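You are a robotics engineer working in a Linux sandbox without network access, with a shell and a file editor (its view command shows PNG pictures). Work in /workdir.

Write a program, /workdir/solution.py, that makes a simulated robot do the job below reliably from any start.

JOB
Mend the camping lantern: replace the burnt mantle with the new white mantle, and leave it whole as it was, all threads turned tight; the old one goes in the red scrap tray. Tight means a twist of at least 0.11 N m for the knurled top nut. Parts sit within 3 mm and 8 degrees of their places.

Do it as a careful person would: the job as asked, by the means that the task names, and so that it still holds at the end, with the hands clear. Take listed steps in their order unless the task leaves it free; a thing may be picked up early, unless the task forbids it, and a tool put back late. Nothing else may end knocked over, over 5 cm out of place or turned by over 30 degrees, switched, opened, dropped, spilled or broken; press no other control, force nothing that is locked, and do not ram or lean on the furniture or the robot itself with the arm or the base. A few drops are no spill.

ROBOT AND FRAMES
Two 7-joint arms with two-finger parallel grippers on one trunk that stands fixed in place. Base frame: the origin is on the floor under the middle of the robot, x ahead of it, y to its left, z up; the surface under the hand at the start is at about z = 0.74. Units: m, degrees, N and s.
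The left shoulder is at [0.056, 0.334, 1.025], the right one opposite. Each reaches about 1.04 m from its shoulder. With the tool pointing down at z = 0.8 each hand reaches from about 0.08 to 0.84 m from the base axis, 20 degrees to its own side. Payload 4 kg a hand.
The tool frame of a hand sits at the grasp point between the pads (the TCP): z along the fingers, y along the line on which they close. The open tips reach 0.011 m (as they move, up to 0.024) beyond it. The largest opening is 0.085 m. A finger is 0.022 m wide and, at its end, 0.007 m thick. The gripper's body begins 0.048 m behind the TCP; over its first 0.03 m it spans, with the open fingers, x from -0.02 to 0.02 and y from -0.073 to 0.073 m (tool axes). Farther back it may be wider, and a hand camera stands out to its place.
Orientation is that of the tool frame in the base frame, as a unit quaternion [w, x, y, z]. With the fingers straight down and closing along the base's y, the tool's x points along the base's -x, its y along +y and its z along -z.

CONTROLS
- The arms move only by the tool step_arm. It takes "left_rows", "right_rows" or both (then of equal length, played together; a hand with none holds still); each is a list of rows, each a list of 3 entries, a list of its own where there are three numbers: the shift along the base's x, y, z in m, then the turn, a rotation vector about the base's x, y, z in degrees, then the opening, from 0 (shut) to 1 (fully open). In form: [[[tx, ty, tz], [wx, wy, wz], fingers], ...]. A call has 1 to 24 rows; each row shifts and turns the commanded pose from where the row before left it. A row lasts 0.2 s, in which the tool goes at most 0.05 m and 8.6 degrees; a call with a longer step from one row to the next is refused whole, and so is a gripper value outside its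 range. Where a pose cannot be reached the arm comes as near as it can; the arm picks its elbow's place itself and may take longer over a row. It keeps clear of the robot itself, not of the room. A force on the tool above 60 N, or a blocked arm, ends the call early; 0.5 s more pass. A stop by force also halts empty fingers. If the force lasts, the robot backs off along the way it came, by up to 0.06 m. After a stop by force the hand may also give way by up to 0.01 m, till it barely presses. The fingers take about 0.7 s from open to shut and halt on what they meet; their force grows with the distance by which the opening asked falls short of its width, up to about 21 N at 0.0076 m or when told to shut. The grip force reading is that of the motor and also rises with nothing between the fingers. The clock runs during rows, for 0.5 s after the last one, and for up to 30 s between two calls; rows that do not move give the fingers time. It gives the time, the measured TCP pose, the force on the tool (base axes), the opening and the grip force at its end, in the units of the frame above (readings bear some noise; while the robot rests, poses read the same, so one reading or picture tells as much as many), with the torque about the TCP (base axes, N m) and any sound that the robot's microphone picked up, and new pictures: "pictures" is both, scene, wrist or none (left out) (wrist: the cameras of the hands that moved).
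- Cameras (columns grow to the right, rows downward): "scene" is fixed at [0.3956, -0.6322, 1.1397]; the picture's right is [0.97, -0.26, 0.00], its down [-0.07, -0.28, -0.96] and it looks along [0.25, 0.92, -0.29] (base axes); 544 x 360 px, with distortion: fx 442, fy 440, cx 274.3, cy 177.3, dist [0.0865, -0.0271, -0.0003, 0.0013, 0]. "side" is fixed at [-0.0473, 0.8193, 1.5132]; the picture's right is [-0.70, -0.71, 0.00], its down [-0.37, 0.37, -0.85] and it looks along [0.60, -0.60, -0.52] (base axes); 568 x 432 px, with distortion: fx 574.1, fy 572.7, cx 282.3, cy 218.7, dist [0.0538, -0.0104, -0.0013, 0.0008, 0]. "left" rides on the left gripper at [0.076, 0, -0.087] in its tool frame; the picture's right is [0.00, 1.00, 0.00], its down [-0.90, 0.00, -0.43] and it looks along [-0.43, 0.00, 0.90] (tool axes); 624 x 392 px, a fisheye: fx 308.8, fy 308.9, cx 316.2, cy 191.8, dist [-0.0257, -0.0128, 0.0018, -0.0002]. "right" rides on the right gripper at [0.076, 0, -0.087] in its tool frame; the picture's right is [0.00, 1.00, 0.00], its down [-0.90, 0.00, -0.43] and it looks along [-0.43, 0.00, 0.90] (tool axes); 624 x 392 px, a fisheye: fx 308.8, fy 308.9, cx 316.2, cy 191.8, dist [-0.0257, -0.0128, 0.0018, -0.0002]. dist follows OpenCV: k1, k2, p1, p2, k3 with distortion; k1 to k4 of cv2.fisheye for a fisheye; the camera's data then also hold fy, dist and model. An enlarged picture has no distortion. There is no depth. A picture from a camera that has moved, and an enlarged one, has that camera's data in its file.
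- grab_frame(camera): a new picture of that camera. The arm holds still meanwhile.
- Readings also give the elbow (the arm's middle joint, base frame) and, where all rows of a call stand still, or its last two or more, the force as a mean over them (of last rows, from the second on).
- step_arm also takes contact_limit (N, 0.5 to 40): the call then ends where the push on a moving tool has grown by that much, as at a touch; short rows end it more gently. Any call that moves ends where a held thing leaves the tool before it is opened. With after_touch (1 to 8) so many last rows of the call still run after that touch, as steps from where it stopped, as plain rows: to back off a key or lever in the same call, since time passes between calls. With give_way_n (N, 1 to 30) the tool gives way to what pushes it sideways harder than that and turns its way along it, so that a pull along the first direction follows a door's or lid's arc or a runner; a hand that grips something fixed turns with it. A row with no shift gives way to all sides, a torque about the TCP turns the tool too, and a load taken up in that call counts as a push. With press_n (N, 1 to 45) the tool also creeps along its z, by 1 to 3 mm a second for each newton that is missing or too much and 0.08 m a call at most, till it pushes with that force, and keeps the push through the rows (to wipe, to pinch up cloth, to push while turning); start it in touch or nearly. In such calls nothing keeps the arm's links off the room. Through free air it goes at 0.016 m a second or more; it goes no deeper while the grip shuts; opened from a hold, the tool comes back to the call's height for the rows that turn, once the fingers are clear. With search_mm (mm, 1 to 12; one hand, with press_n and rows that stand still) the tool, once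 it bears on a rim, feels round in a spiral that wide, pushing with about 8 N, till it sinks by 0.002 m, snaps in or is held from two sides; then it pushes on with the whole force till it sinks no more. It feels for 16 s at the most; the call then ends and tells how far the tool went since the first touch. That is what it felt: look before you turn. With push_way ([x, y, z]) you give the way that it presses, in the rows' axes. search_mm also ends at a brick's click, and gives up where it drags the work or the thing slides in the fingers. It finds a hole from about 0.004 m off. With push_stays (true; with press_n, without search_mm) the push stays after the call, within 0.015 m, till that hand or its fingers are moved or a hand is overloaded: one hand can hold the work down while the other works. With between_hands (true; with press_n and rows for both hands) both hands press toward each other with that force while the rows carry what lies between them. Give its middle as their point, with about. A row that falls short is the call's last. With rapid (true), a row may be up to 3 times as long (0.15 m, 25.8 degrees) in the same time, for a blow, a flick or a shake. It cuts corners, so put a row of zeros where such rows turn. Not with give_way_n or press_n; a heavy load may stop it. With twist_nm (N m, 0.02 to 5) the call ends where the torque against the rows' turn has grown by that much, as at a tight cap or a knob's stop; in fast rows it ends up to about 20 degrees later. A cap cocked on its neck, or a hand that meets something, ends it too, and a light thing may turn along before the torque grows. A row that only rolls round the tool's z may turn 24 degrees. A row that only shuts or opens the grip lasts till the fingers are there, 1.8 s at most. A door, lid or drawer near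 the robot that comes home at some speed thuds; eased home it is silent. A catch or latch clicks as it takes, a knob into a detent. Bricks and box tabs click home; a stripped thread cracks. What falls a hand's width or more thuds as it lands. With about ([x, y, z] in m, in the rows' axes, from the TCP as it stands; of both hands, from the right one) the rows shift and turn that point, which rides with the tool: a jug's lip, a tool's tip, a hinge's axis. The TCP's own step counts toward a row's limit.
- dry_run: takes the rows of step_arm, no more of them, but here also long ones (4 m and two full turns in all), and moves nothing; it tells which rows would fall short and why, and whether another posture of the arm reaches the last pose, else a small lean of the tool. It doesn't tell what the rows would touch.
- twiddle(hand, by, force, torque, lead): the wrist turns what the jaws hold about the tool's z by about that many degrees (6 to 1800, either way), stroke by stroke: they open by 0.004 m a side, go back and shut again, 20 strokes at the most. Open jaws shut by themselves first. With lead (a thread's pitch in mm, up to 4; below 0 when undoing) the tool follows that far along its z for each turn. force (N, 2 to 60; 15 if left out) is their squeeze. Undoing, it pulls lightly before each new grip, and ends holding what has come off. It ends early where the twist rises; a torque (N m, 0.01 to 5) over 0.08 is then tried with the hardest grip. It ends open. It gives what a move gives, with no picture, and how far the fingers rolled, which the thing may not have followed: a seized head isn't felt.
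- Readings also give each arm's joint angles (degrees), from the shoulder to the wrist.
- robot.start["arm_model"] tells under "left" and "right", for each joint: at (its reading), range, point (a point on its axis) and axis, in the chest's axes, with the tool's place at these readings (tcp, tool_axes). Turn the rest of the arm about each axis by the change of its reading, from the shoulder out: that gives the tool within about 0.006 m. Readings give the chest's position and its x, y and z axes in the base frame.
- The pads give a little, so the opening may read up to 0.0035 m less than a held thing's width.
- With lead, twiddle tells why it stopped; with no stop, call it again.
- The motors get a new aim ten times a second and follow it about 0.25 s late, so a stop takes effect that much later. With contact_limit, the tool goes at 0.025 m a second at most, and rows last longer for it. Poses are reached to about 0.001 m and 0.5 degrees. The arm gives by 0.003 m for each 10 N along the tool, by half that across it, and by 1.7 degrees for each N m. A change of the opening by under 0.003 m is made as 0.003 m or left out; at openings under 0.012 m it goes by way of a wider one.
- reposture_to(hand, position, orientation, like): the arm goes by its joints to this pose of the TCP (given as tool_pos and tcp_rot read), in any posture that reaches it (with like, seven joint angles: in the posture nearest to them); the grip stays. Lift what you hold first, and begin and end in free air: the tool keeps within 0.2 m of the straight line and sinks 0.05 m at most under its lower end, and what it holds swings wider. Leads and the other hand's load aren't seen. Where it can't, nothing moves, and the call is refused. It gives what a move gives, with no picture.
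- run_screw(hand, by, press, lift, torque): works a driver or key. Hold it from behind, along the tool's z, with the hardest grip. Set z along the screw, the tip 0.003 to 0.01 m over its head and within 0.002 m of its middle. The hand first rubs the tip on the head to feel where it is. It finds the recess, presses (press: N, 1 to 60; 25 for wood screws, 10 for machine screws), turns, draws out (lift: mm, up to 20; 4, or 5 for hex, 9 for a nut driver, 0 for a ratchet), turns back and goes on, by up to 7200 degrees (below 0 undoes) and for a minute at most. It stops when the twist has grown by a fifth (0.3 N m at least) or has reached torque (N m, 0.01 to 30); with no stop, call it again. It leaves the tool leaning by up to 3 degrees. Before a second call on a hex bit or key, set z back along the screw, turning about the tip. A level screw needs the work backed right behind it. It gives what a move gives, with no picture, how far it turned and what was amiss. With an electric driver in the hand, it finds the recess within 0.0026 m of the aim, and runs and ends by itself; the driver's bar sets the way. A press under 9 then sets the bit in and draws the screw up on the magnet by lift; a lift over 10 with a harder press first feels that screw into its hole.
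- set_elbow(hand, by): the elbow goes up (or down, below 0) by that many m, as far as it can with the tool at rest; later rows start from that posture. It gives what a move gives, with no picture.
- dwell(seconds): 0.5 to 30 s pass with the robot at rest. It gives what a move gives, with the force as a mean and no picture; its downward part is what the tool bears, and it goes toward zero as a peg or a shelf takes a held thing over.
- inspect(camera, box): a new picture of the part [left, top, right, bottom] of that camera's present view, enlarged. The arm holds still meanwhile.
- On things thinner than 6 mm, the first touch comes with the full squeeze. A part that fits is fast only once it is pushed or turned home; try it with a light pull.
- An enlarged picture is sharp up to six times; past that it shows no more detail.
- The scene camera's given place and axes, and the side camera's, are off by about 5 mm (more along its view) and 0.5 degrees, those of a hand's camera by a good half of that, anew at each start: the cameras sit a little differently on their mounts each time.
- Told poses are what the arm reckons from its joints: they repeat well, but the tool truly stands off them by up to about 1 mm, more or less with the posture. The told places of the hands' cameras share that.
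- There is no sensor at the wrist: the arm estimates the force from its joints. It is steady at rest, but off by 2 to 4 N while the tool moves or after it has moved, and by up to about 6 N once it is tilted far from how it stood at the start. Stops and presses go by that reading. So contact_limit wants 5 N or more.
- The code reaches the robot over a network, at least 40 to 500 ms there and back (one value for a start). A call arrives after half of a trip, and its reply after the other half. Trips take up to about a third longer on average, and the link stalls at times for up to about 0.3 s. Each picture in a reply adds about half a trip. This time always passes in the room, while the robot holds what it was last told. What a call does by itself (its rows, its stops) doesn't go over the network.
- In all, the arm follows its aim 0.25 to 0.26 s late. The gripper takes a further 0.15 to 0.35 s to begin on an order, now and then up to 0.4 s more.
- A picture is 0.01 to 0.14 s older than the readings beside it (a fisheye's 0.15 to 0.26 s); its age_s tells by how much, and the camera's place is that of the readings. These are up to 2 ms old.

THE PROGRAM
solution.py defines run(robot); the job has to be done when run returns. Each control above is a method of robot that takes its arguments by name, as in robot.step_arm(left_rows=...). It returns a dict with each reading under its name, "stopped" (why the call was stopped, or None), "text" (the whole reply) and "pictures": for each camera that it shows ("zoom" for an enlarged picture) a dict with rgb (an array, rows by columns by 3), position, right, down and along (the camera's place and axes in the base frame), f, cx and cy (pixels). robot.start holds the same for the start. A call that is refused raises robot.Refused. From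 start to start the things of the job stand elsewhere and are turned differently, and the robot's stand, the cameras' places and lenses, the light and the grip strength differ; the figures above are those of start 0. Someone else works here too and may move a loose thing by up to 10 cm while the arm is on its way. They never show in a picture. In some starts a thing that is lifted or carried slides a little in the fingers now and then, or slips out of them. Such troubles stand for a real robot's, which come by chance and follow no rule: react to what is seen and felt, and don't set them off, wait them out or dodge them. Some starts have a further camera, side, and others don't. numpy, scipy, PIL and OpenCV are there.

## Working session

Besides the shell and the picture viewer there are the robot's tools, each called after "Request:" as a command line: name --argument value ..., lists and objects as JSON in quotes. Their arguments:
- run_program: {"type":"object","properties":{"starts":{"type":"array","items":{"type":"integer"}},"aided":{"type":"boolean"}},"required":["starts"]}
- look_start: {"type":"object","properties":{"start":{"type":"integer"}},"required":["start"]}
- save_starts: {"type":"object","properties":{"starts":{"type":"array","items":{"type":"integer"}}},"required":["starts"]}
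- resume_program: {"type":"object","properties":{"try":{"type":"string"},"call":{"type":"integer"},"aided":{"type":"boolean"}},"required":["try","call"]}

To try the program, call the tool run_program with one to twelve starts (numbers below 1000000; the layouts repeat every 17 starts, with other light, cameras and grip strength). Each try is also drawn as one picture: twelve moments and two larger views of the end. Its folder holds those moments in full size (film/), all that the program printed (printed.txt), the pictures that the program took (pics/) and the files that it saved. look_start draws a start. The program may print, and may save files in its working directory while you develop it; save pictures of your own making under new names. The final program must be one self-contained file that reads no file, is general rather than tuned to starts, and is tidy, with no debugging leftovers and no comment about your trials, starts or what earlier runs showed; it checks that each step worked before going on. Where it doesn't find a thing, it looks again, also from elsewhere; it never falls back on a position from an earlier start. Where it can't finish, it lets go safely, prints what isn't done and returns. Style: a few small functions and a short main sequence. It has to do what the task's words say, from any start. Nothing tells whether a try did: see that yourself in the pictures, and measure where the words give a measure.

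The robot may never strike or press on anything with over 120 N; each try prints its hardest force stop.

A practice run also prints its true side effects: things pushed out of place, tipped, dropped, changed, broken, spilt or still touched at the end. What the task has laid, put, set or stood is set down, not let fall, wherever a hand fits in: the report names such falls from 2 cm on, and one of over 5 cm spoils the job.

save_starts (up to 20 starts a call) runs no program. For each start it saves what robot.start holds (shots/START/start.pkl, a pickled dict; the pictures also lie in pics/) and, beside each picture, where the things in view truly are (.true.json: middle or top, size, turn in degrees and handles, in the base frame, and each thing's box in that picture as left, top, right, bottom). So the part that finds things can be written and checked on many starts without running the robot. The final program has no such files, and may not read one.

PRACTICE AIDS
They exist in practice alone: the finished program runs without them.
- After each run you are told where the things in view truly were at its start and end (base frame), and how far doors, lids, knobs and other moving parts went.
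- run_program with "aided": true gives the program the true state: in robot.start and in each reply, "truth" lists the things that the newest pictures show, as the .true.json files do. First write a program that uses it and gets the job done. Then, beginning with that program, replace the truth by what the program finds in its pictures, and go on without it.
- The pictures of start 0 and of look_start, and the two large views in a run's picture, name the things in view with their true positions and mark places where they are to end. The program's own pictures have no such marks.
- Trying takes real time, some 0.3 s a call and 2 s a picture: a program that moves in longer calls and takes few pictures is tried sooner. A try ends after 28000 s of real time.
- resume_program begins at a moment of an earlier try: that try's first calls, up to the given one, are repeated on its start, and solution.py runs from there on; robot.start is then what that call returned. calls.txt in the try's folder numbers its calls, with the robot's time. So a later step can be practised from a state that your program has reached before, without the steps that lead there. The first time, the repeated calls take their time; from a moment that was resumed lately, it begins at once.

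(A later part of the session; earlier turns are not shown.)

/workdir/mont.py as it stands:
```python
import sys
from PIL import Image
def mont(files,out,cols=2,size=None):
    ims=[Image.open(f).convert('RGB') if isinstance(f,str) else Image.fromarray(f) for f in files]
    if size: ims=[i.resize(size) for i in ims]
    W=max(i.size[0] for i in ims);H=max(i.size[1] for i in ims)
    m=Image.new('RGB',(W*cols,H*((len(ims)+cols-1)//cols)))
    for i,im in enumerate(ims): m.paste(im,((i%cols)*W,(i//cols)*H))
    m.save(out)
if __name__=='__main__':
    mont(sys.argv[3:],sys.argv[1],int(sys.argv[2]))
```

View /workdir/v/a.png

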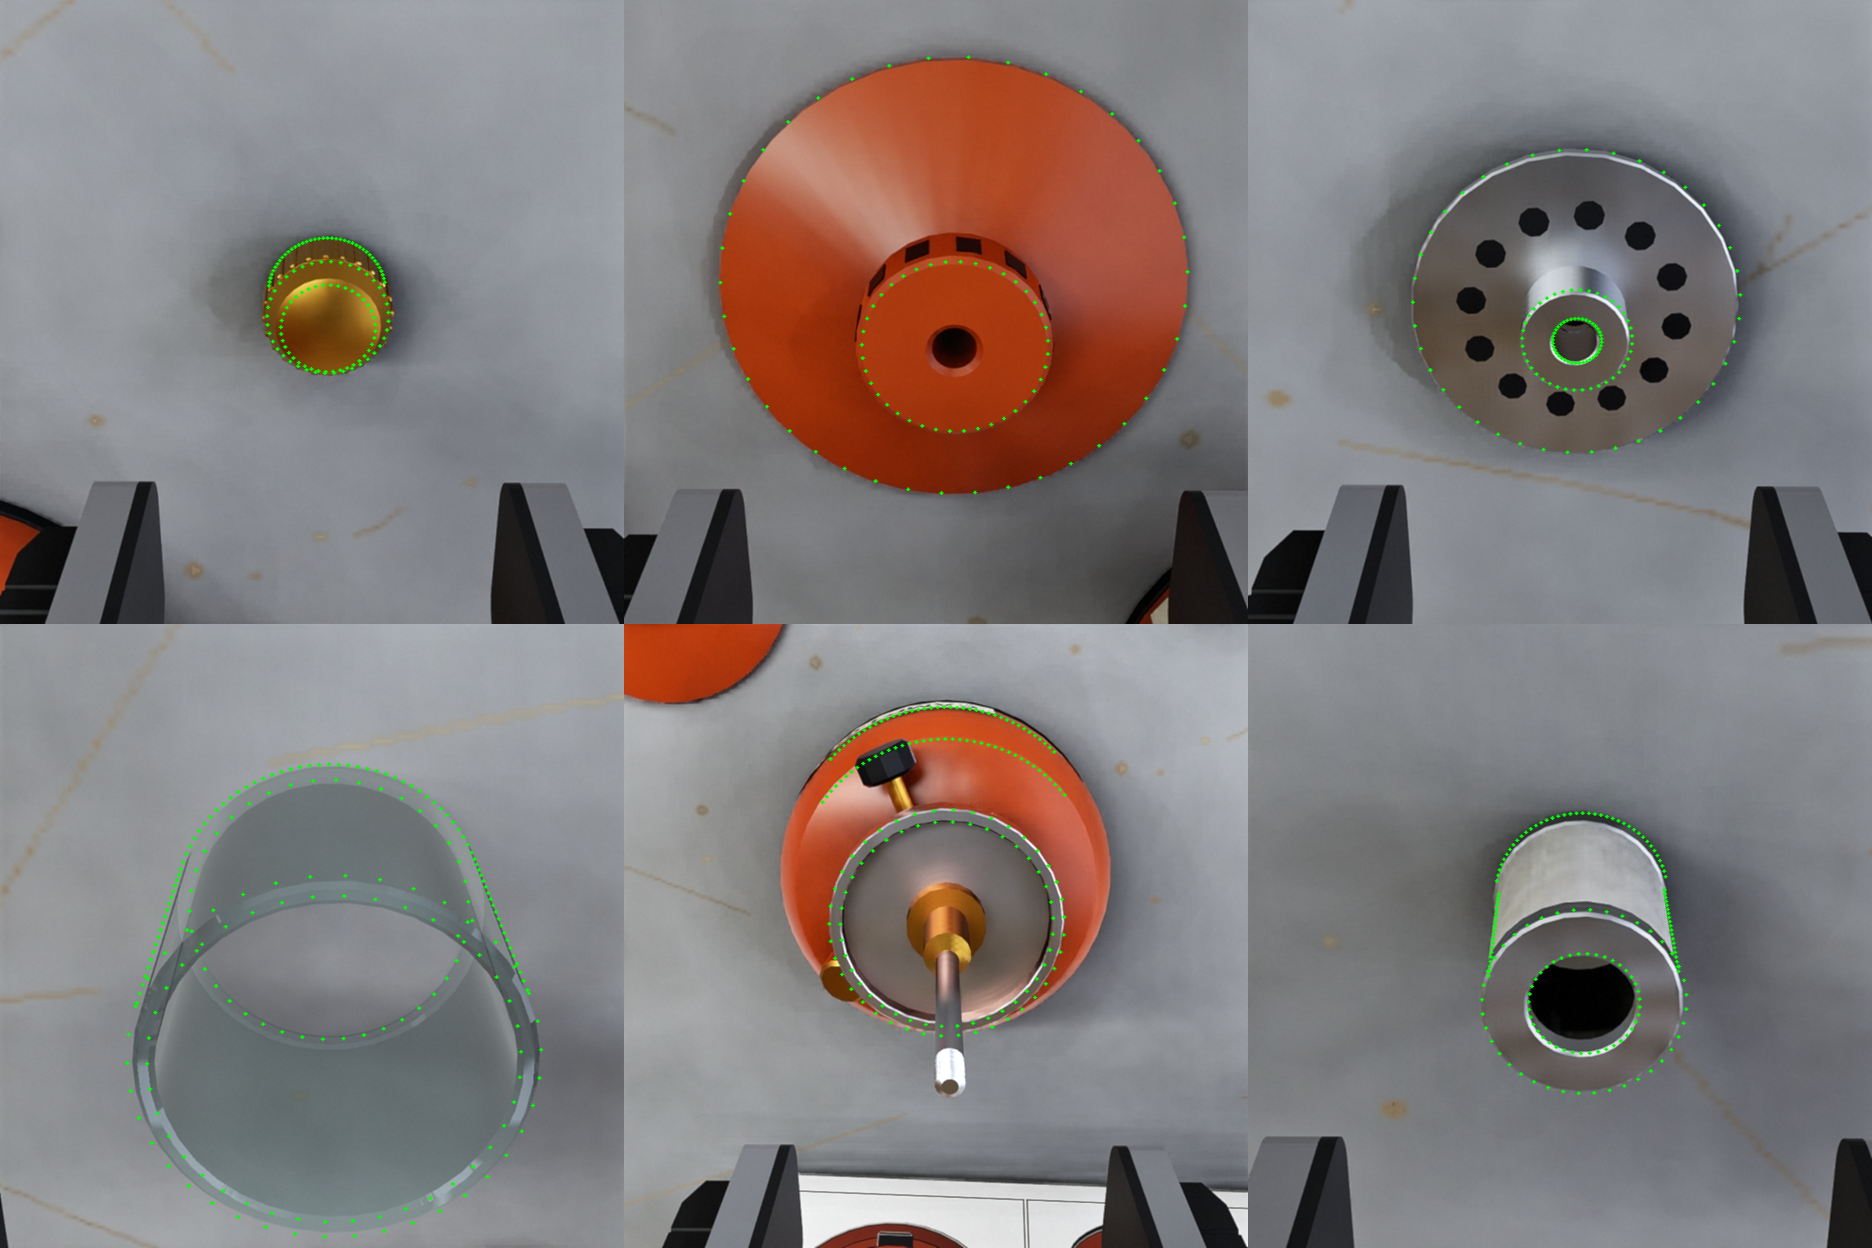

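```bash
cd /workdir && ls && cat lib0.py && cat vis.py && cat dims.py
```

```text
dims.py
e1.py
lib0.py
mont.py
pics
prof.py
runs
shots
showrec.py
solution.py
start0
tt.py
v
vis.py
import numpy as np
from PIL import Image
from scipy.spatial.transform import Rotation as Rot
np.set_printoptions(precision=4,suppress=True,linewidth=160)
_LOG=open('log.txt','w')
def print(*a,**k):
    _LOG.write(' '.join(str(x) for x in a)+'\n'); _LOG.flush()
def info(r): print([l for l in r['text'].split('\n') if not l.startswith(('left_','right_','chest'))])
DOWN=Rot.from_quat([0,1,0,0])
def ori(yaw=0,tilt=0):
    return Rot.from_euler('z',yaw,degrees=True)*Rot.from_euler('y',-tilt,degrees=True)*DOWN
class B:
    def __init__(s,robot):
        s.r=robot; s.st=dict(robot.start); s.op={h:min(1,s.st[h+'_grip_width']/0.085) for h in('left','right')}; s.truth={}; s.up(robot.start); s.n=0
    def up(s,r):
        s.st.update(r)
        for t in r.get('truth') or []:
            if 'centre' in t: s.truth[t['name']]=t
        return r
    def pos(s,h): return np.array(s.st[h+'_tool_pos'])
    def rot(s,h):
        w,x,y,z=s.st[h+'_tcp_rot']; return Rot.from_quat([x,y,z,w])
    def show(s,h,tag=''):
        print(tag,'t',s.st['time'],'p',s.pos(h),'rv',(s.rot(h)*DOWN.inv()).as_rotvec(degrees=True).round(1),'F',s.st[h+'_ft_force'],'M',s.st[h+'_moment'],'w',s.st[h+'_grip_width'],'gf',s.st[h+'_grip_force'],'stop',s.st.get('stopped'))
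    def move(s,h,p=None,R=None,w=None,v=0.04,hold=1,**kw):
        p=s.pos(h) if p is None else np.array(p,float); R=s.rot(h) if R is None else R
        if w is not None: s.op[h]=min(1,w/0.085)
        d=p-s.pos(h); rv=(R*s.rot(h).inv()).as_rotvec(degrees=True)
        n=int(max(1,np.ceil(np.linalg.norm(d)/v),np.ceil(np.linalg.norm(rv)/8)))
        rows=[[list(d/n),list(rv/n),s.op[h]]]*n+[[[0,0,0],[0,0,0],s.op[h]]]*hold
        while rows:
            r=s.up(s.r.step_arm(**{h+'_rows':rows[:24]},pictures='none',**kw)); rows=rows[24:]
            if r['stopped']: break
        return r
    def grip(s,h,w):
        s.op[h]=min(1,w/0.085)
        return s.up(s.r.step_arm(**{h+'_rows':[[[0,0,0],[0,0,0],s.op[h]]]*3},pictures='none'))
    def frame(s,cam):
        r=s.up(s.r.grab_frame(camera=cam)); return r['pictures'][cam]
    def camnow(s,cam):
        if cam in('scene','side'): return s.r.start['pictures'][cam] if cam in s.r.start.get('pictures',{}) else s.frame(cam)
        return s.frame(cam)
    def zoom(s,cam,P,rad,name=None,c=None):
        import cv2
        c=c or s.camnow(cam)
        Rm=np.array([c['right'],c['down'],c['along']]); q=Rm@(np.array(P)-c['position'])
        K=np.array([[c['f'],0,c['cx']],[0,c['fy'],c['cy']],[0,0,1]])
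        if c['model']=='fisheye': uv=cv2.fisheye.projectPoints(q.reshape(1,1,3),np.zeros(3),np.zeros(3),K,np.array(c['dist'],float))[0].ravel()
        else: uv=cv2.projectPoints(q.reshape(1,1,3),np.zeros(3),np.zeros(3),K,np.array(c['dist'],float))[0].ravel()
        a=rad*c['f']/np.linalg.norm(q); H,W=c['rgb'].shape[:2]
        box=[int(max(0,uv[0]-a)),int(max(0,uv[1]-a)),int(min(W,uv[0]+a)),int(min(H,uv[1]+a))]
        r=s.up(s.r.inspect(camera=cam,box=box)); p=r['pictures']['zoom']
        if name: Image.fromarray(p['rgb']).save(name+'.png')
        return p
    def tr(s,*names):
        for n,t in s.truth.items():
            if not names or any(k in n for k in names): print('   T',n,t['centre'],t['yaw'],t['tilt'],t['foot_top_z'])
import numpy as np, cv2
from scipy.optimize import least_squares
from scipy.spatial.transform import Rotation as Rot
UP=np.array([0,0,1.0]); MM=1e-3
def unit(v): return v/np.linalg.norm(v,axis=-1,keepdims=True)
class View:
    def __init__(s,pic,mount=np.zeros(6),tool=None):
        s.pic=pic; s.rgb=pic['rgb']; s.tool=tool
        told=np.array([pic['right'],pic['down'],pic['along']])
        s.eye=pic['position']+mount[:3]@told
        s.axes=Rot.from_rotvec(mount[3:]).as_matrix().T@told
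        s.f=pic['f']; s.c=np.array([pic['cx'],pic['cy']])
        s._img=None
    @property
    def img(s):
        if s._img is None: s._img=cv2.GaussianBlur(s.rgb.astype(np.float32),(0,0),1.0)
        return s._img
    def project(s,P):
        q=(P-s.eye)@s.axes.T
        return s.f*q[...,:2]/np.maximum(q[...,2:],1e-3)+s.c
    def sees(s,P):
        uv=s.project(P); h,w=s.rgb.shape[:2]
        ok=(uv>2).all(-1)&(uv[...,0]<w-3)&(uv[...,1]<h-3)
        if s.tool is not None:
            pos,R,gap=s.tool
            q=(P-pos)@R; e=(s.eye-pos)@R
            for x in (0.012,0,-0.012):
                t=np.clip((x-e[0])/np.minimum(q[...,0]-e[0],-1e-6),0,1)[...,None]
                c=e+t*(q-e)
                ok&=~((abs(c[...,0])<0.0125)&(abs(c[...,1])>gap/2-0.0005)&(abs(c[...,1])<gap/2+0.03)&(c[...,2]<tip(gap)+0.001))
        return ok
def tip(gap): return np.interp(gap,[0,0.03,0.056,0.07,0.085],[0.024,0.0232,0.0197,0.016,0.011])
def outline(shape,foot,axis,eye,n=40):
    foot=foot[...,None,:]
    to_eye=eye-foot; high=(to_eye@axis)[...,None]
    radial=to_eye-high*axis; d=np.linalg.norm(radial,axis=-1,keepdims=True)+1e-9
    e1=radial/d; e2=np.cross(axis,e1)
    t=((np.arange(n)+0.5)*2/n-1)[:,None]
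    P=[];T=[]
    for r,z,face in shape['rims']:
        half=np.where(face*(high-z*MM)>0,np.pi,np.arccos(np.minimum(r*MM/d,0.999)))
        a=t*half
        P.append(foot+z*MM*axis+r*MM*(np.cos(a)*e1+np.sin(a)*e2)); T.append(np.cos(a)*e2-np.sin(a)*e1)
    for r,z0,z1 in shape.get('walls',()):
        a=np.sign(t)*np.arccos(np.minimum(r*MM/d,0.999))
        P.append(foot+(z0+abs(t)*(z1-z0))*MM*axis+r*MM*(np.cos(a)*e1+np.sin(a)*e2)); T.append(np.broadcast_to(axis,P[-1].shape))
    return np.concatenate(P,-2),np.concatenate(T,-2)
def sample(img,uv):
    m=uv.reshape(-1,uv.shape[-2],2).astype(np.float32)
    return cv2.remap(img,m,None,cv2.INTER_LINEAR,borderMode=cv2.BORDER_REPLICATE).reshape(*uv.shape[:-1],-1)
def edges(view,P,T,reach):
    uv=view.project(P); t=unit(view.project(P+1e-4*T)-uv); nrm=t[:,::-1]*[1,-1]
    px=view.f/np.linalg.norm(P.mean(0)-view.eye); k=max(3,int(reach*px))
    s=np.arange(-k-2,k+3)
    prof=sum(sample(view.img,uv[:,None]+s[:,None]*nrm[:,None]+o*t[:,None]) for o in (-2,0,2))/3
    g=np.linalg.norm(prof[:,2:]-prof[:,:-2],axis=-1)
    peak=(g[:,1:-1]>=g[:,2:])&(g[:,1:-1]>=g[:,:-2])
    val=peak*np.sqrt(g[:,1:-1])*np.exp(-0.5*(s[2:-2]/k)**2)
    i=val.argmax(1); j=np.arange(len(i)); a,b,c=g[j,i],g[j,i+1],g[j,i+2]
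    off=s[i+2]+np.clip(0.5*(a-c)/np.minimum(a-2*b+c,-1e-6),-0.5,0.5)
    w=view.sees(P)*peak[j,i]*b/(b+3)
    return uv+off[:,None]*nrm,nrm,w/px
def draw(view,shape,foot,axis=UP,im=None):
    P,T=outline(shape,foot,axis,view.eye); im=view.rgb.copy() if im is None else im
    for (u,v),ok in zip(view.project(P),view.sees(P)): cv2.circle(im,(int(u*16),int(v*16)),20,(0,255,0) if ok else (0,0,255),-1,cv2.LINE_AA,4)
    return im
import pickle,sys
from vis import *
from mont import mont
np.set_printoptions(precision=2,suppress=True,linewidth=160)
S=dict(
 hood=dict(rims=[(42.1,1,1),(15,25,1)]),
 base=dict(rims=[(52,0,-1),(32,66,1),(29,66,1),(46,34,-1)]),
 nut=dict(rims=[(8,16,1),(10.5,11.5,1),(10.7,0,-1)]),
 shield=dict(rims=[(28.5,8,1),(9,21,1),(4,21,1)]),
 globe=dict(rims=[(28,56,1),(25.3,56,1),(28,0,-1),(25.3,0,1)],walls=[(28,0,56)]),
 mantle=dict(rims=[(12.5,36,1),(6.8,36,1),(12.5,0,-1)],walls=[(12,3,32)]))
def tool(r):
    w,x,y,z=r['quat']; return r['pos'],Rot.from_quat([x,y,z,w]).as_matrix(),r['w']
def C(r,n):
    t=[t for k,t in r['truth'].items() if n in k][0]; return np.array([*t['centre'][:2],t['foot_top_z'][0]])
def calib(recs):
    foot0=C(recs[0],'hood'); foot0[2]=0.864; x=np.zeros(8); sh=dict(rims=[(42.1,1,1)])
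    sig=np.array([3e-3]*3+[0.006]*3+[1,1])
    for reach in (6e-3,3e-3,1.5e-3,0.7e-3):
        obs=[]
        for r in recs:
            v=View(r['pic'],x[:6],tool(r)); obs.append(edges(v,*outline(sh,foot0+[*x[6:],0],UP,v.eye,80),reach))
        def res(x):
            out=[x/sig]
            for r,(uv,n,w) in zip(recs,obs):
                v=View(r['pic'],x[:6]); P,_=outline(sh,foot0+[*x[6:],0],UP,v.eye,80)
                out.append(((v.project(P)-uv)*n).sum(1)*w/(reach/4))
            return np.concatenate(out)
        f=least_squares(res,x,loss='cauchy',x_scale=1e-3); x=f.x
    return x,foot0+[*x[6:],0],np.median(abs(f.fun[8:]))*reach/4
if __name__=='__main__':
  ims=[]
  for s in (0,1,5,6,9,12):
    rec=pickle.load(open(f'runs/005_start{s}/rec.pkl','rb'))
    cal=[r for r in rec if r['tag']=='cal']
    x,foot,e=calib(cal); print(s,x[:3]*1e3,np.degrees(x[3:6]),x[6:]*1e3,'res mm %.3f'%(e*1e3), cal[0]['pic']['f'])
    pickle.dump(x[:6],open(f'runs/005_start{s}/mount.pkl','wb'))
    if s==1:
        for r in rec:
            n={'hood_table':'hood','nut_table':'nut','shield_table':'shield','globe_table':'globe','white_table':'white','bare':'base'}.get(r['tag'])
            if n and r['cam']!='scene': ims.append(draw(View(r['pic'],x[:6],tool(r)),S['mantle' if n=='white' else n],C(r,n)))
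  mont(ims,'v/a.png',3)
```

```bash
cd /workdir && cat e1.py; cat tt.py; python tt.py; ls runs; cat shots/0/pics/*right*.true.json | head -150
```

```text
def run(robot):
    b=B(robot); h='left'
    def T(n): return [t for k,t in b.truth.items() if n in k][0]
    def C(n): return np.array(T(n)['centre'])
    b.move('right',[0.33,-0.36,1.1])
    L=C('base')[:2]
    def rel(tag):
        d=b.rot(h).inv().apply(C('white')-b.pos(h))
        s='%s(%.0f,%.0f,%.0f|t%d y%d w%.1f)'%(tag,*(d*1000),T('white')['tilt'],T('white')['yaw'],b.st[h+'_grip_width']*1000)
        if b.st.get('stopped') and 'left the' in b.st['stopped']: s+=' LEFT@%s %s'%(b.pos(h),b.st['stopped'][:18])
        s+=''.join(' SOUND '+l for l in b.st['text'].split('\n') if 'thud' in l)
        return s
    spots=[np.array([0.42,0.36]),np.array([0.42,0.2])]
    b.move(h,b.pos(h)*[1,1,0]+[0,0,0.96])
    for i in range(14):
        M=C('white')[:2]
        d=M-[0.056,0.334]; yaw=np.degrees(np.arctan2(d[1],d[0]))*0.5 if i==0 else 0; lean=20 if np.linalg.norm(d)>0.66 else 0
        R=ori(yaw,lean); off=-R.apply([0,0,0.018])
        if T('white')['tilt']>10 or C('white')[2]<0.7: print('LYING',T('white')); break
        b.move(h,np.array([*M,0.95])+off,R,w=0.045); b.frame(h); M=C('white')[:2]
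        b.move(h,np.array([*M,0.84])+off,R);  M=C('white')[:2]
        b.move(h,np.array([*M,0.770])+off,R); b.grip(h,0); o=[rel('g')]
        b.move(h,b.pos(h)+[0,0,0.02],v=0.01); o.append(rel('a'))
        b.move(h,np.array([*M,0.94])+off); o.append(rel('b'))
        S=spots[i%2]
        b.move(h,np.array([*S,0.94])+off); o.append(rel('c'))
        b.up(robot.dwell(seconds=2)); o.append(rel('d'))
        if b.st[h+'_grip_width']>0.01:
            b.move(h,np.array([*S,0.78])+off); o.append(rel('e'))
            b.move(h,np.array([*S,0.765])+off,v=0.004,contact_limit=6)
        b.grip(h,0.045); b.move(h,b.pos(h)+[0,0,0.06])
        print(i,b.st['time'],' '.join(o))
import json,glob,pickle,numpy as np
for s in range(17):
    th={}
    for f in glob.glob(f'shots/{s}/pics/*.true.json'):
        for t in json.load(open(f))['things']:
            if 'centre' in t: th[t['name']]=t
    st=pickle.load(open(f'shots/{s}/start.pkl','rb'))
    print(s, st['left_tool_pos'], st['right_tool_pos'], st['chest position'], list(st['pictures']), st['pictures']['scene']['position'])
    for n,t in sorted(th.items()): print('    ',n,t['centre'],t['size'],t['yaw'],t['foot_top_z'])
0 [0.4565, 0.296, 1.0991] [0.4407, -0.1301, 1.0935] [0.0001, 0.0002, 1.0248] ['scene', 'right', 'left', 'side'] [ 0.3956 -0.6322  1.1397]
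     burnt mantle [0.604, 0.16, 0.824] [0.025, 0.025, 0.036] -125.0 [0.806, 0.842]
     heat shield [0.604, 0.16, 0.86] [0.057, 0.057, 0.021] -125.0 [0.85, 0.871]
     knurled top nut [0.604, 0.16, 0.897] [0.022, 0.022, 0.016] -125.0 [0.889, 0.905]
     lantern base [0.604, 0.16, 0.818] [0.104, 0.104, 0.156] -125.0 [0.74, 0.895]
     lantern globe [0.604, 0.16, 0.828] [0.056, 0.056, 0.056] -125.0 [0.8, 0.856]
     lantern hood [0.604, 0.16, 0.876] [0.084, 0.084, 0.025] -125.0 [0.864, 0.889]
     red scrap tray [0.69, -0.07, 0.752] [0.12, 0.09, 0.024] -90.0 [0.74, 0.764]
     white mantle [0.527, -0.077, 0.758] [0.025, 0.025, 0.036] 105.0 [0.74, 0.776]
1 [0.4602, 0.2888, 1.0882] [0.517, -0.1677, 1.0415] [-0.0001, 0.0002, 1.0248] ['scene', 'right', 'left', 'side'] [0.2884 0.8674 1.1236]
     burnt mantle [0.673, 0.126, 0.824] [0.025, 0.025, 0.036] -72.0 [0.806, 0.842]
     heat shield [0.673, 0.126, 0.86] [0.057, 0.057, 0.021] -72.0 [0.85, 0.871]
     knurled top nut [0.673, 0.126, 0.897] [0.022, 0.022, 0.016] -72.0 [0.889, 0.905]
     lantern base [0.673, 0.126, 0.818] [0.104, 0.104, 0.156] -72.0 [0.74, 0.895]
     lantern globe [0.673, 0.126, 0.828] [0.056, 0.056, 0.056] -72.0 [0.8, 0.856]
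     lantern hood [0.673, 0.126, 0.876] [0.084, 0.084, 0.025] -72.0 [0.864, 0.889]
     red scrap tray [0.664, -0.098, 0.752] [0.12, 0.09, 0.024] -80.0 [0.74, 0.764]
     white mantle [0.46, 0.133, 0.758] [0.025, 0.025, 0.036] 68.0 [0.74, 0.776]
2 [0.392, 0.2397, 1.1163] [0.4451, -0.1178, 1.102] [0.0001, 0.0, 1.0247] ['scene', 'right', 'left', 'side'] [0.3187 0.7794 1.1555]
     burnt mantle [0.615, 0.065, 0.824] [0.025, 0.025, 0.036] -103.0 [0.806, 0.842]
     heat shield [0.615, 0.065, 0.86] [0.057, 0.057, 0.021] -103.0 [0.85, 0.871]
     knurled top nut [0.615, 0.065, 0.897] [0.022, 0.022, 0.016] -103.0 [0.889, 0.905]
     lantern base [0.615, 0.065, 0.818] [0.104, 0.104, 0.156] -103.0 [0.74, 0.895]
     lantern globe [0.615, 0.065, 0.828] [0.056, 0.056, 0.056] -103.0 [0.8, 0.856]
     lantern hood [0.615, 0.065, 0.876] [0.084, 0.084, 0.025] -103.0 [0.864, 0.889]
     white mantle [0.729, 0.08, 0.758] [0.025, 0.025, 0.036] 66.0 [0.74, 0.776]
3 [0.4478, 0.3085, 1.0924] [0.3613, -0.1062, 1.144] [0.0002, 0.0002, 1.0247] ['scene', 'right', 'left', 'side'] [ 0.0431 -0.8821  1.3646]
     burnt mantle [0.599, 0.161, 0.824] [0.025, 0.025, 0.036] -161.0 [0.806, 0.842]
     heat shield [0.599, 0.161, 0.86] [0.057, 0.057, 0.021] -161.0 [0.85, 0.871]
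     knurled top nut [0.599, 0.161, 0.897] [0.022, 0.022, 0.016] -161.0 [0.889, 0.905]
     lantern base [0.599, 0.161, 0.818] [0.104, 0.104, 0.156] -161.0 [0.74, 0.895]
     lantern globe [0.599, 0.161, 0.828] [0.056, 0.056, 0.056] -161.0 [0.8, 0.856]
     lantern hood [0.599, 0.161, 0.876] [0.084, 0.084, 0.025] -161.0 [0.864, 0.889]
     white mantle [0.71, 0.03, 0.758] [0.025, 0.025, 0.036] -35.0 [0.74, 0.776]
4 [0.4189, 0.1875, 1.1152] [0.427, -0.1694, 1.1319] [-0.0, -0.0, 1.0247] ['scene', 'right', 'left', 'side'] [0.3141 1.0977 1.304 ]
     burnt mantle [0.567, 0.043, 0.824] [0.025, 0.025, 0.036] -24.0 [0.806, 0.842]
     heat shield [0.567, 0.043, 0.86] [0.057, 0.057, 0.021] -24.0 [0.85, 0.871]
     knurled top nut [0.567, 0.043, 0.897] [0.022, 0.022, 0.016] -24.0 [0.889, 0.905]
     lantern base [0.567, 0.043, 0.818] [0.104, 0.104, 0.156] -24.0 [0.74, 0.895]
     lantern globe [0.567, 0.043, 0.828] [0.056, 0.056, 0.056] -24.0 [0.8, 0.856]
     lantern hood [0.567, 0.043, 0.876] [0.084, 0.084, 0.025] -24.0 [0.864, 0.889]
     white mantle [0.705, -0.044, 0.758] [0.025, 0.025, 0.036] -26.0 [0.74, 0.776]
5 [0.4354, 0.3248, 1.0746] [0.4536, -0.0743, 1.0368] [0.0, -0.0, 1.0248] ['scene', 'right', 'left', 'side'] [ 0.1796 -0.5435  1.0959]
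     burnt mantle [0.567, 0.235, 0.824] [0.025, 0.025, 0.036] -174.0 [0.806, 0.842]
     heat shield [0.567, 0.235, 0.86] [0.057, 0.057, 0.021] -174.0 [0.85, 0.871]
     knurled top nut [0.567, 0.235, 0.897] [0.022, 0.022, 0.016] -174.0 [0.889, 0.905]
     lantern base [0.567, 0.235, 0.818] [0.104, 0.104, 0.156] -174.0 [0.74, 0.895]
     lantern globe [0.567, 0.235, 0.828] [0.056, 0.056, 0.056] -174.0 [0.8, 0.856]
     lantern hood [0.567, 0.235, 0.876] [0.084, 0.084, 0.025] -174.0 [0.864, 0.889]
     red scrap tray [0.65, -0.02, 0.752] [0.12, 0.09, 0.024] -8.0 [0.74, 0.764]
     white mantle [0.694, 0.196, 0.758] [0.025, 0.025, 0.036] -49.0 [0.74, 0.776]
6 [0.3877, 0.2477, 1.1387] [0.3736, -0.0386, 1.1092] [-0.0001, 0.0, 1.0249] ['scene', 'right', 'left', 'side'] [ 0.2981 -0.5976  1.1571]
     burnt mantle [0.565, 0.18, 0.824] [0.025, 0.025, 0.036] -163.0 [0.806, 0.842]
     heat shield [0.565, 0.18, 0.86] [0.057, 0.057, 0.021] -163.0 [0.85, 0.871]
     knurled top nut [0.565, 0.18, 0.897] [0.022, 0.022, 0.016] -163.0 [0.889, 0.905]
     lantern base [0.565, 0.18, 0.818] [0.104, 0.104, 0.156] -163.0 [0.74, 0.895]
     lantern globe [0.565, 0.18, 0.828] [0.056, 0.056, 0.056] -163.0 [0.8, 0.856]
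     lantern hood [0.565, 0.18, 0.876] [0.084, 0.084, 0.025] -163.0 [0.864, 0.889]
     white mantle [0.602, 0.077, 0.758] [0.025, 0.025, 0.036] 37.0 [0.74, 0.776]
7 [0.5152, 0.3778, 1.0392] [0.4452, -0.1141, 1.0536] [0.0001, -0.0, 1.0247] ['scene', 'right', 'left', 'side'] [0.3506 0.8671 1.1226]
     burnt mantle [0.703, 0.148, 0.824] [0.025, 0.025, 0.036] -49.0 [0.806, 0.842]
     heat shield [0.703, 0.148, 0.86] [0.057, 0.057, 0.021] -49.0 [0.85, 0.871]
     knurled top nut [0.703, 0.148, 0.897] [0.022, 0.022, 0.016] -49.0 [0.889, 0.905]
     lantern base [0.703, 0.148, 0.818] [0.104, 0.104, 0.156] -49.0 [0.74, 0.895]
     lantern globe [0.703, 0.148, 0.828] [0.056, 0.056, 0.056] -49.0 [0.8, 0.856]
     lantern hood [0.703, 0.148, 0.876] [0.084, 0.084, 0.025] -49.0 [0.864, 0.889]
     red scrap tray [0.69, -0.12, 0.752] [0.12, 0.09, 0.024] -90.0 [0.74, 0.764]
     white mantle [0.452, 0.009, 0.758] [0.025, 0.025, 0.036] -120.0 [0.74, 0.776]
8 [0.4545, 0.0687, 1.0689] [0.3945, -0.2385, 1.1116] [0.0, 0.0001, 1.0248] ['scene', 'right', 'left', 'side'] [0.4793 0.8292 1.1448]
     burnt mantle [0.605, -0.112, 0.824] [0.025, 0.025, 0.036] -82.0 [0.806, 0.842]
     heat shield [0.605, -0.112, 0.86] [0.057, 0.057, 0.021] -82.0 [0.85, 0.871]
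     knurled top nut [0.605, -0.112, 0.897] [0.022, 0.022, 0.016] -82.0 [0.889, 0.905]
     lantern base [0.605, -0.112, 0.818] [0.104, 0.104, 0.156] -82.0 [0.74, 0.895]
     lantern globe [0.605, -0.112, 0.828] [0.056, 0.056, 0.056] -82.0 [0.8, 0.856]
     lantern hood [0.605, -0.112, 0.876] [0.084, 0.084, 0.025] -82.0 [0.864, 0.889]
     white mantle [0.565, -0.218, 0.758] [0.025, 0.025, 0.036] -66.0 [0.74, 0.776]
9 [0.457, 0.2936, 1.037] [0.4468, -0.1091, 1.0716] [0.0001, 0.0001, 1.0248] ['scene', 'right', 'left', 'side'] [ 0.1776 -0.6248  1.1503]
     burnt mantle [0.528, 0.104, 0.824] [0.025, 0.025, 0.036] -77.0 [0.806, 0.842]
     heat shield [0.528, 0.104, 0.86] [0.057, 0.057, 0.021] -77.0 [0.85, 0.871]
     knurled top nut [0.528, 0.104, 0.897] [0.022, 0.022, 0.016] -77.0 [0.889, 0.905]
     lantern base [0.528, 0.104, 0.818] [0.104, 0.104, 0.156] -77.0 [0.74, 0.895]
     lantern globe [0.528, 0.104, 0.828] [0.056, 0.056, 0.056] -77.0 [0.8, 0.856]
     lantern hood [0.528, 0.104, 0.876] [0.084, 0.084, 0.025] -77.0 [0.864, 0.889]
     red scrap tray [0.675, -0.079, 0.752] [0.12, 0.09, 0.024] -144.0 [0.74, 0.764]
     white mantle [0.719, 0.187, 0.758] [0.025, 0.025, 0.036] -91.0 [0.74, 0.776]
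10 [0.3833, 0.2537, 1.1393] [0.3738, -0.0379, 1.1061] [-0.0001, 0.0001, 1.0248] ['scene', 'right', 'left', 'side'] [-0.0075 -0.7924  1.3621]
     burnt mantle [0.675, 0.174, 0.824] [0.025, 0.025, 0.036] -106.0 [0.806, 0.842]
     heat shield [0.675, 0.174, 0.86] [0.057, 0.057, 0.021] -106.0 [0.85, 0.871]
     knurled top nut [0.675, 0.174, 0.897] [0.022, 0.022, 0.016] -106.0 [0.889, 0.905]
     lantern base [0.675, 0.174, 0.818] [0.104, 0.104, 0.156] -106.0 [0.74, 0.895]
     lantern globe [0.675, 0.174, 0.828] [0.056, 0.056, 0.056] -106.0 [0.8, 0.856]
     lantern hood [0.675, 0.174, 0.876] [0.084, 0.084, 0.025] -106.0 [0.864, 0.889]
     white mantle [0.504, -0.062, 0.758] [0.025, 0.025, 0.036] -25.0 [0.74, 0.776]
11 [0.4891, 0.2372, 1.058] [0.4466, -0.1097, 1.0982] [-0.0001, 0.0001, 1.0248] ['scene', 'right', 'left', 'side'] [0.2185 0.6975 1.0801]
     burnt mantle [0.649, 0.128, 0.824] [0.025, 0.025, 0.036] -55.0 [0.806, 0.842]
     heat shield [0.649, 0.128, 0.86] [0.057, 0.057, 0.021] -55.0 [0.85, 0.871]
     knurled top nut [0.649, 0.128, 0.897] [0.022, 0.022, 0.016] -55.0 [0.889, 0.905]
     lantern base [0.649, 0.128, 0.818] [0.104, 0.104, 0.156] -55.0 [0.74, 0.895]
     lantern globe [0.649, 0.128, 0.828] [0.056, 0.056, 0.056] -55.0 [0.8, 0.856]
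     lantern hood [0.649, 0.128, 0.876] [0.084, 0.084, 0.025] -55.0 [0.864, 0.889]
     red scrap tray [0.69, -0.12, 0.752] [0.12, 0.09, 0.024] -90.0 [0.74, 0.764]
     white mantle [0.448, -0.008, 0.758] [0.025, 0.025, 0.036] -131.0 [0.74, 0.776]
12 [0.458, 0.293, 1.0617] [0.3605, -0.1076, 1.1449] [0.0001, -0.0, 1.0249] ['scene', 'right', 'left', 'side'] [ 0.2689 -0.6359  1.1638]
     burnt mantle [0.661, 0.112, 0.824] [0.025, 0.025, 0.036] -61.0 [0.806, 0.842]
     heat shield [0.661, 0.112, 0.86] [0.057, 0.057, 0.021] -61.0 [0.85, 0.871]
     knurled top nut [0.661, 0.112, 0.897] [0.022, 0.022, 0.016] -61.0 [0.889, 0.905]
     lantern base [0.661, 0.112, 0.818] [0.104, 0.104, 0.156] -61.0 [0.74, 0.895]
     lantern globe [0.661, 0.112, 0.828] [0.056, 0.056, 0.056] -61.0 [0.8, 0.856]
     lantern hood [0.661, 0.112, 0.876] [0.084, 0.084, 0.025] -61.0 [0.864, 0.889]
     white mantle [0.642, -0.013, 0.758] [0.025, 0.025, 0.036] 109.0 [0.74, 0.776]
13 [0.4635, 0.2817, 1.0741] [0.4521, -0.0844, 1.076] [-0.0, -0.0001, 1.0248] ['scene', 'right', 'left', 'side'] [0.2523 0.8039 1.1548]
     burnt mantle [0.736, 0.213, 0.824] [0.025, 0.025, 0.036] -88.0 [0.806, 0.842]
     heat shield [0.736, 0.213, 0.86] [0.057, 0.057, 0.021] -88.0 [0.85, 0.871]
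     knurled top nut [0.736, 0.213, 0.897] [0.022, 0.022, 0.016] -88.0 [0.889, 0.905]
     lantern base [0.736, 0.213, 0.818] [0.104, 0.104, 0.156] -88.0 [0.74, 0.895]
     lantern globe [0.736, 0.213, 0.828] [0.056, 0.056, 0.056] -88.0 [0.8, 0.856]
     lantern hood [0.736, 0.213, 0.876] [0.084, 0.084, 0.025] -88.0 [0.864, 0.889]
     red scrap tray [0.69, -0.07, 0.752] [0.12, 0.09, 0.024] -90.0 [0.74, 0.764]
     white mantle [0.656, 0.317, 0.758] [0.025, 0.025, 0.036] -113.0 [0.74, 0.776]
14 [0.4739, 0.266, 1.0507] [0.434, -0.1525, 1.0491] [0.0, -0.0001, 1.0247] ['scene', 'right', 'left', 'side'] [0.262  1.6603 1.2303]
     burnt mantle [0.589, 0.063, 0.824] [0.025, 0.025, 0.036] -26.0 [0.806, 0.842]
     heat shield [0.589, 0.063, 0.86] [0.057, 0.057, 0.021] -26.0 [0.85, 0.871]
     knurled top nut [0.589, 0.063, 0.897] [0.022, 0.022, 0.016] -26.0 [0.889, 0.905]
     lantern base [0.589, 0.063, 0.818] [0.104, 0.104, 0.156] -26.0 [0.74, 0.895]
     lantern globe [0.589, 0.063, 0.828] [0.056, 0.056, 0.056] -26.0 [0.8, 0.856]
     lantern hood [0.589, 0.063, 0.876] [0.084, 0.084, 0.025] -26.0 [0.864, 0.889]
     lantern leaflet [0.864, 0.236, 0.873] [0.42, 0.193, 0.265] -105.0 [0.74, 1.005]
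     red scrap tray [0.69, -0.12, 0.752] [0.12, 0.09, 0.024] -90.0 [0.74, 0.764]
     white mantle [0.465, -0.074, 0.758] [0.025, 0.025, 0.036] -100.0 [0.74, 0.776]
15 [0.4055, 0.2161, 1.1329] [0.4378, -0.14, 1.1051] [0.0001, 0.0001, 1.0248] ['scene', 'right', 'left', 'side'] [ 0.0287 -0.9448  1.3399]
     burnt mantle [0.582, 0.06, 0.824] [0.025, 0.025, 0.036] -21.0 [0.806, 0.842]
     heat shield [0.582, 0.06, 0.86] [0.057, 0.057, 0.021] -21.0 [0.85, 0.871]
     knurled top nut [0.582, 0.06, 0.897] [0.022, 0.022, 0.016] -21.0 [0.889, 0.905]
     lantern base [0.582, 0.06, 0.818] [0.104, 0.104, 0.156] -21.0 [0.74, 0.895]
     lantern globe [0.582, 0.06, 0.828] [0.056, 0.056, 0.056] -21.0 [0.8, 0.856]
     lantern hood [0.582, 0.06, 0.876] [0.084, 0.084, 0.025] -21.0 [0.864, 0.889]
     red scrap tray [0.639, -0.151, 0.752] [0.12, 0.09, 0.024] 117.0 [0.74, 0.764]
     white mantle [0.751, 0.039, 0.758] [0.025, 0.025, 0.036] -27.0 [0.74, 0.776]
16 [0.4399, 0.3194, 1.0667] [0.3753, -0.0237, 1.1409] [0.0001, -0.0, 1.0248] ['scene', 'right', 'left', 'side'] [0.0134 1.1694 1.2708]
     burnt mantle [0.62, 0.26, 0.824] [0.025, 0.025, 0.036] -104.0 [0.806, 0.842]
     heat shield [0.62, 0.26, 0.86] [0.057, 0.057, 0.021] -104.0 [0.85, 0.871]
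     knurled top nut [0.62, 0.26, 0.897] [0.022, 0.022, 0.016] -104.0 [0.889, 0.905]
     lantern base [0.62, 0.26, 0.818] [0.104, 0.104, 0.156] -104.0 [0.74, 0.895]
     lantern globe [0.62, 0.26, 0.828] [0.056, 0.056, 0.056] -104.0 [0.8, 0.856]
     lantern hood [0.62, 0.26, 0.876] [0.084, 0.084, 0.025] -104.0 [0.864, 0.889]
     white mantle [0.606, 0.113, 0.758] [0.025, 0.025, 0.036] -28.0 [0.74, 0.776]
002_start11
003_start0
004_start0
005_start0
005_start1
005_start12
005_start5
005_start6
005_start9
006_start0
006_start12
007_start0
008_start0
008_start12
008_start9
009_start0
009_start1
009_start11
009_start13
009_start5
009_start6
009_start7
009_start9
{"time_s": 0.0, "things": [{"name": "lantern base", "centre": [0.604, 0.16, 0.818], "size": [0.104, 0.104, 0.156], "yaw": -125.0, "tilt": 0, "foot_top_z": [0.74, 0.895], "box": [450, 180, 509, 245]}, {"name": "white mantle", "centre": [0.527, -0.077, 0.758], "size": [0.025, 0.025, 0.036], "yaw": 105.0, "tilt": 0, "foot_top_z": [0.74, 0.776], "box": [344, 158, 363, 182]}, {"name": "lantern globe", "centre": [0.604, 0.16, 0.828], "size": [0.056, 0.056, 0.056], "yaw": -125.0, "tilt": 0, "foot_top_z": [0.8, 0.856], "box": [478, 210, 512, 247]}, {"name": "heat shield", "centre": [0.604, 0.16, 0.86], "size": [0.057, 0.057, 0.021], "yaw": -125.0, "tilt": 0, "foot_top_z": [0.85, 0.871]}, {"name": "lantern hood", "centre": [0.604, 0.16, 0.876], "size": [0.084, 0.084, 0.025], "yaw": -125.0, "tilt": 0, "foot_top_z": [0.864, 0.889], "box": [484, 221, 532, 271]}, {"name": "knurled top nut", "centre": [0.604, 0.16, 0.897], "size": [0.022, 0.022, 0.016], "yaw": -125.0, "tilt": 0, "foot_top_z": [0.889, 0.905], "box": [509, 248, 527, 267]}, {"name": "burnt mantle", "centre": [0.604, 0.16, 0.824], "size": [0.025, 0.025, 0.036], "yaw":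 -125.0, "tilt": 0, "foot_top_z": [0.806, 0.842], "box": [486, 219, 503, 237]}, {"name": "red scrap tray", "top": [0.69, -0.07, 0.744], "size": [0.11, 0.08], "yaw": -90.0}, {"name": "red scrap tray", "centre": [0.69, -0.07, 0.752], "size": [0.12, 0.09, 0.024], "yaw": -90.0, "tilt": 0, "foot_top_z": [0.74, 0.764], "box": [316, 229, 389, 279]}]}
```

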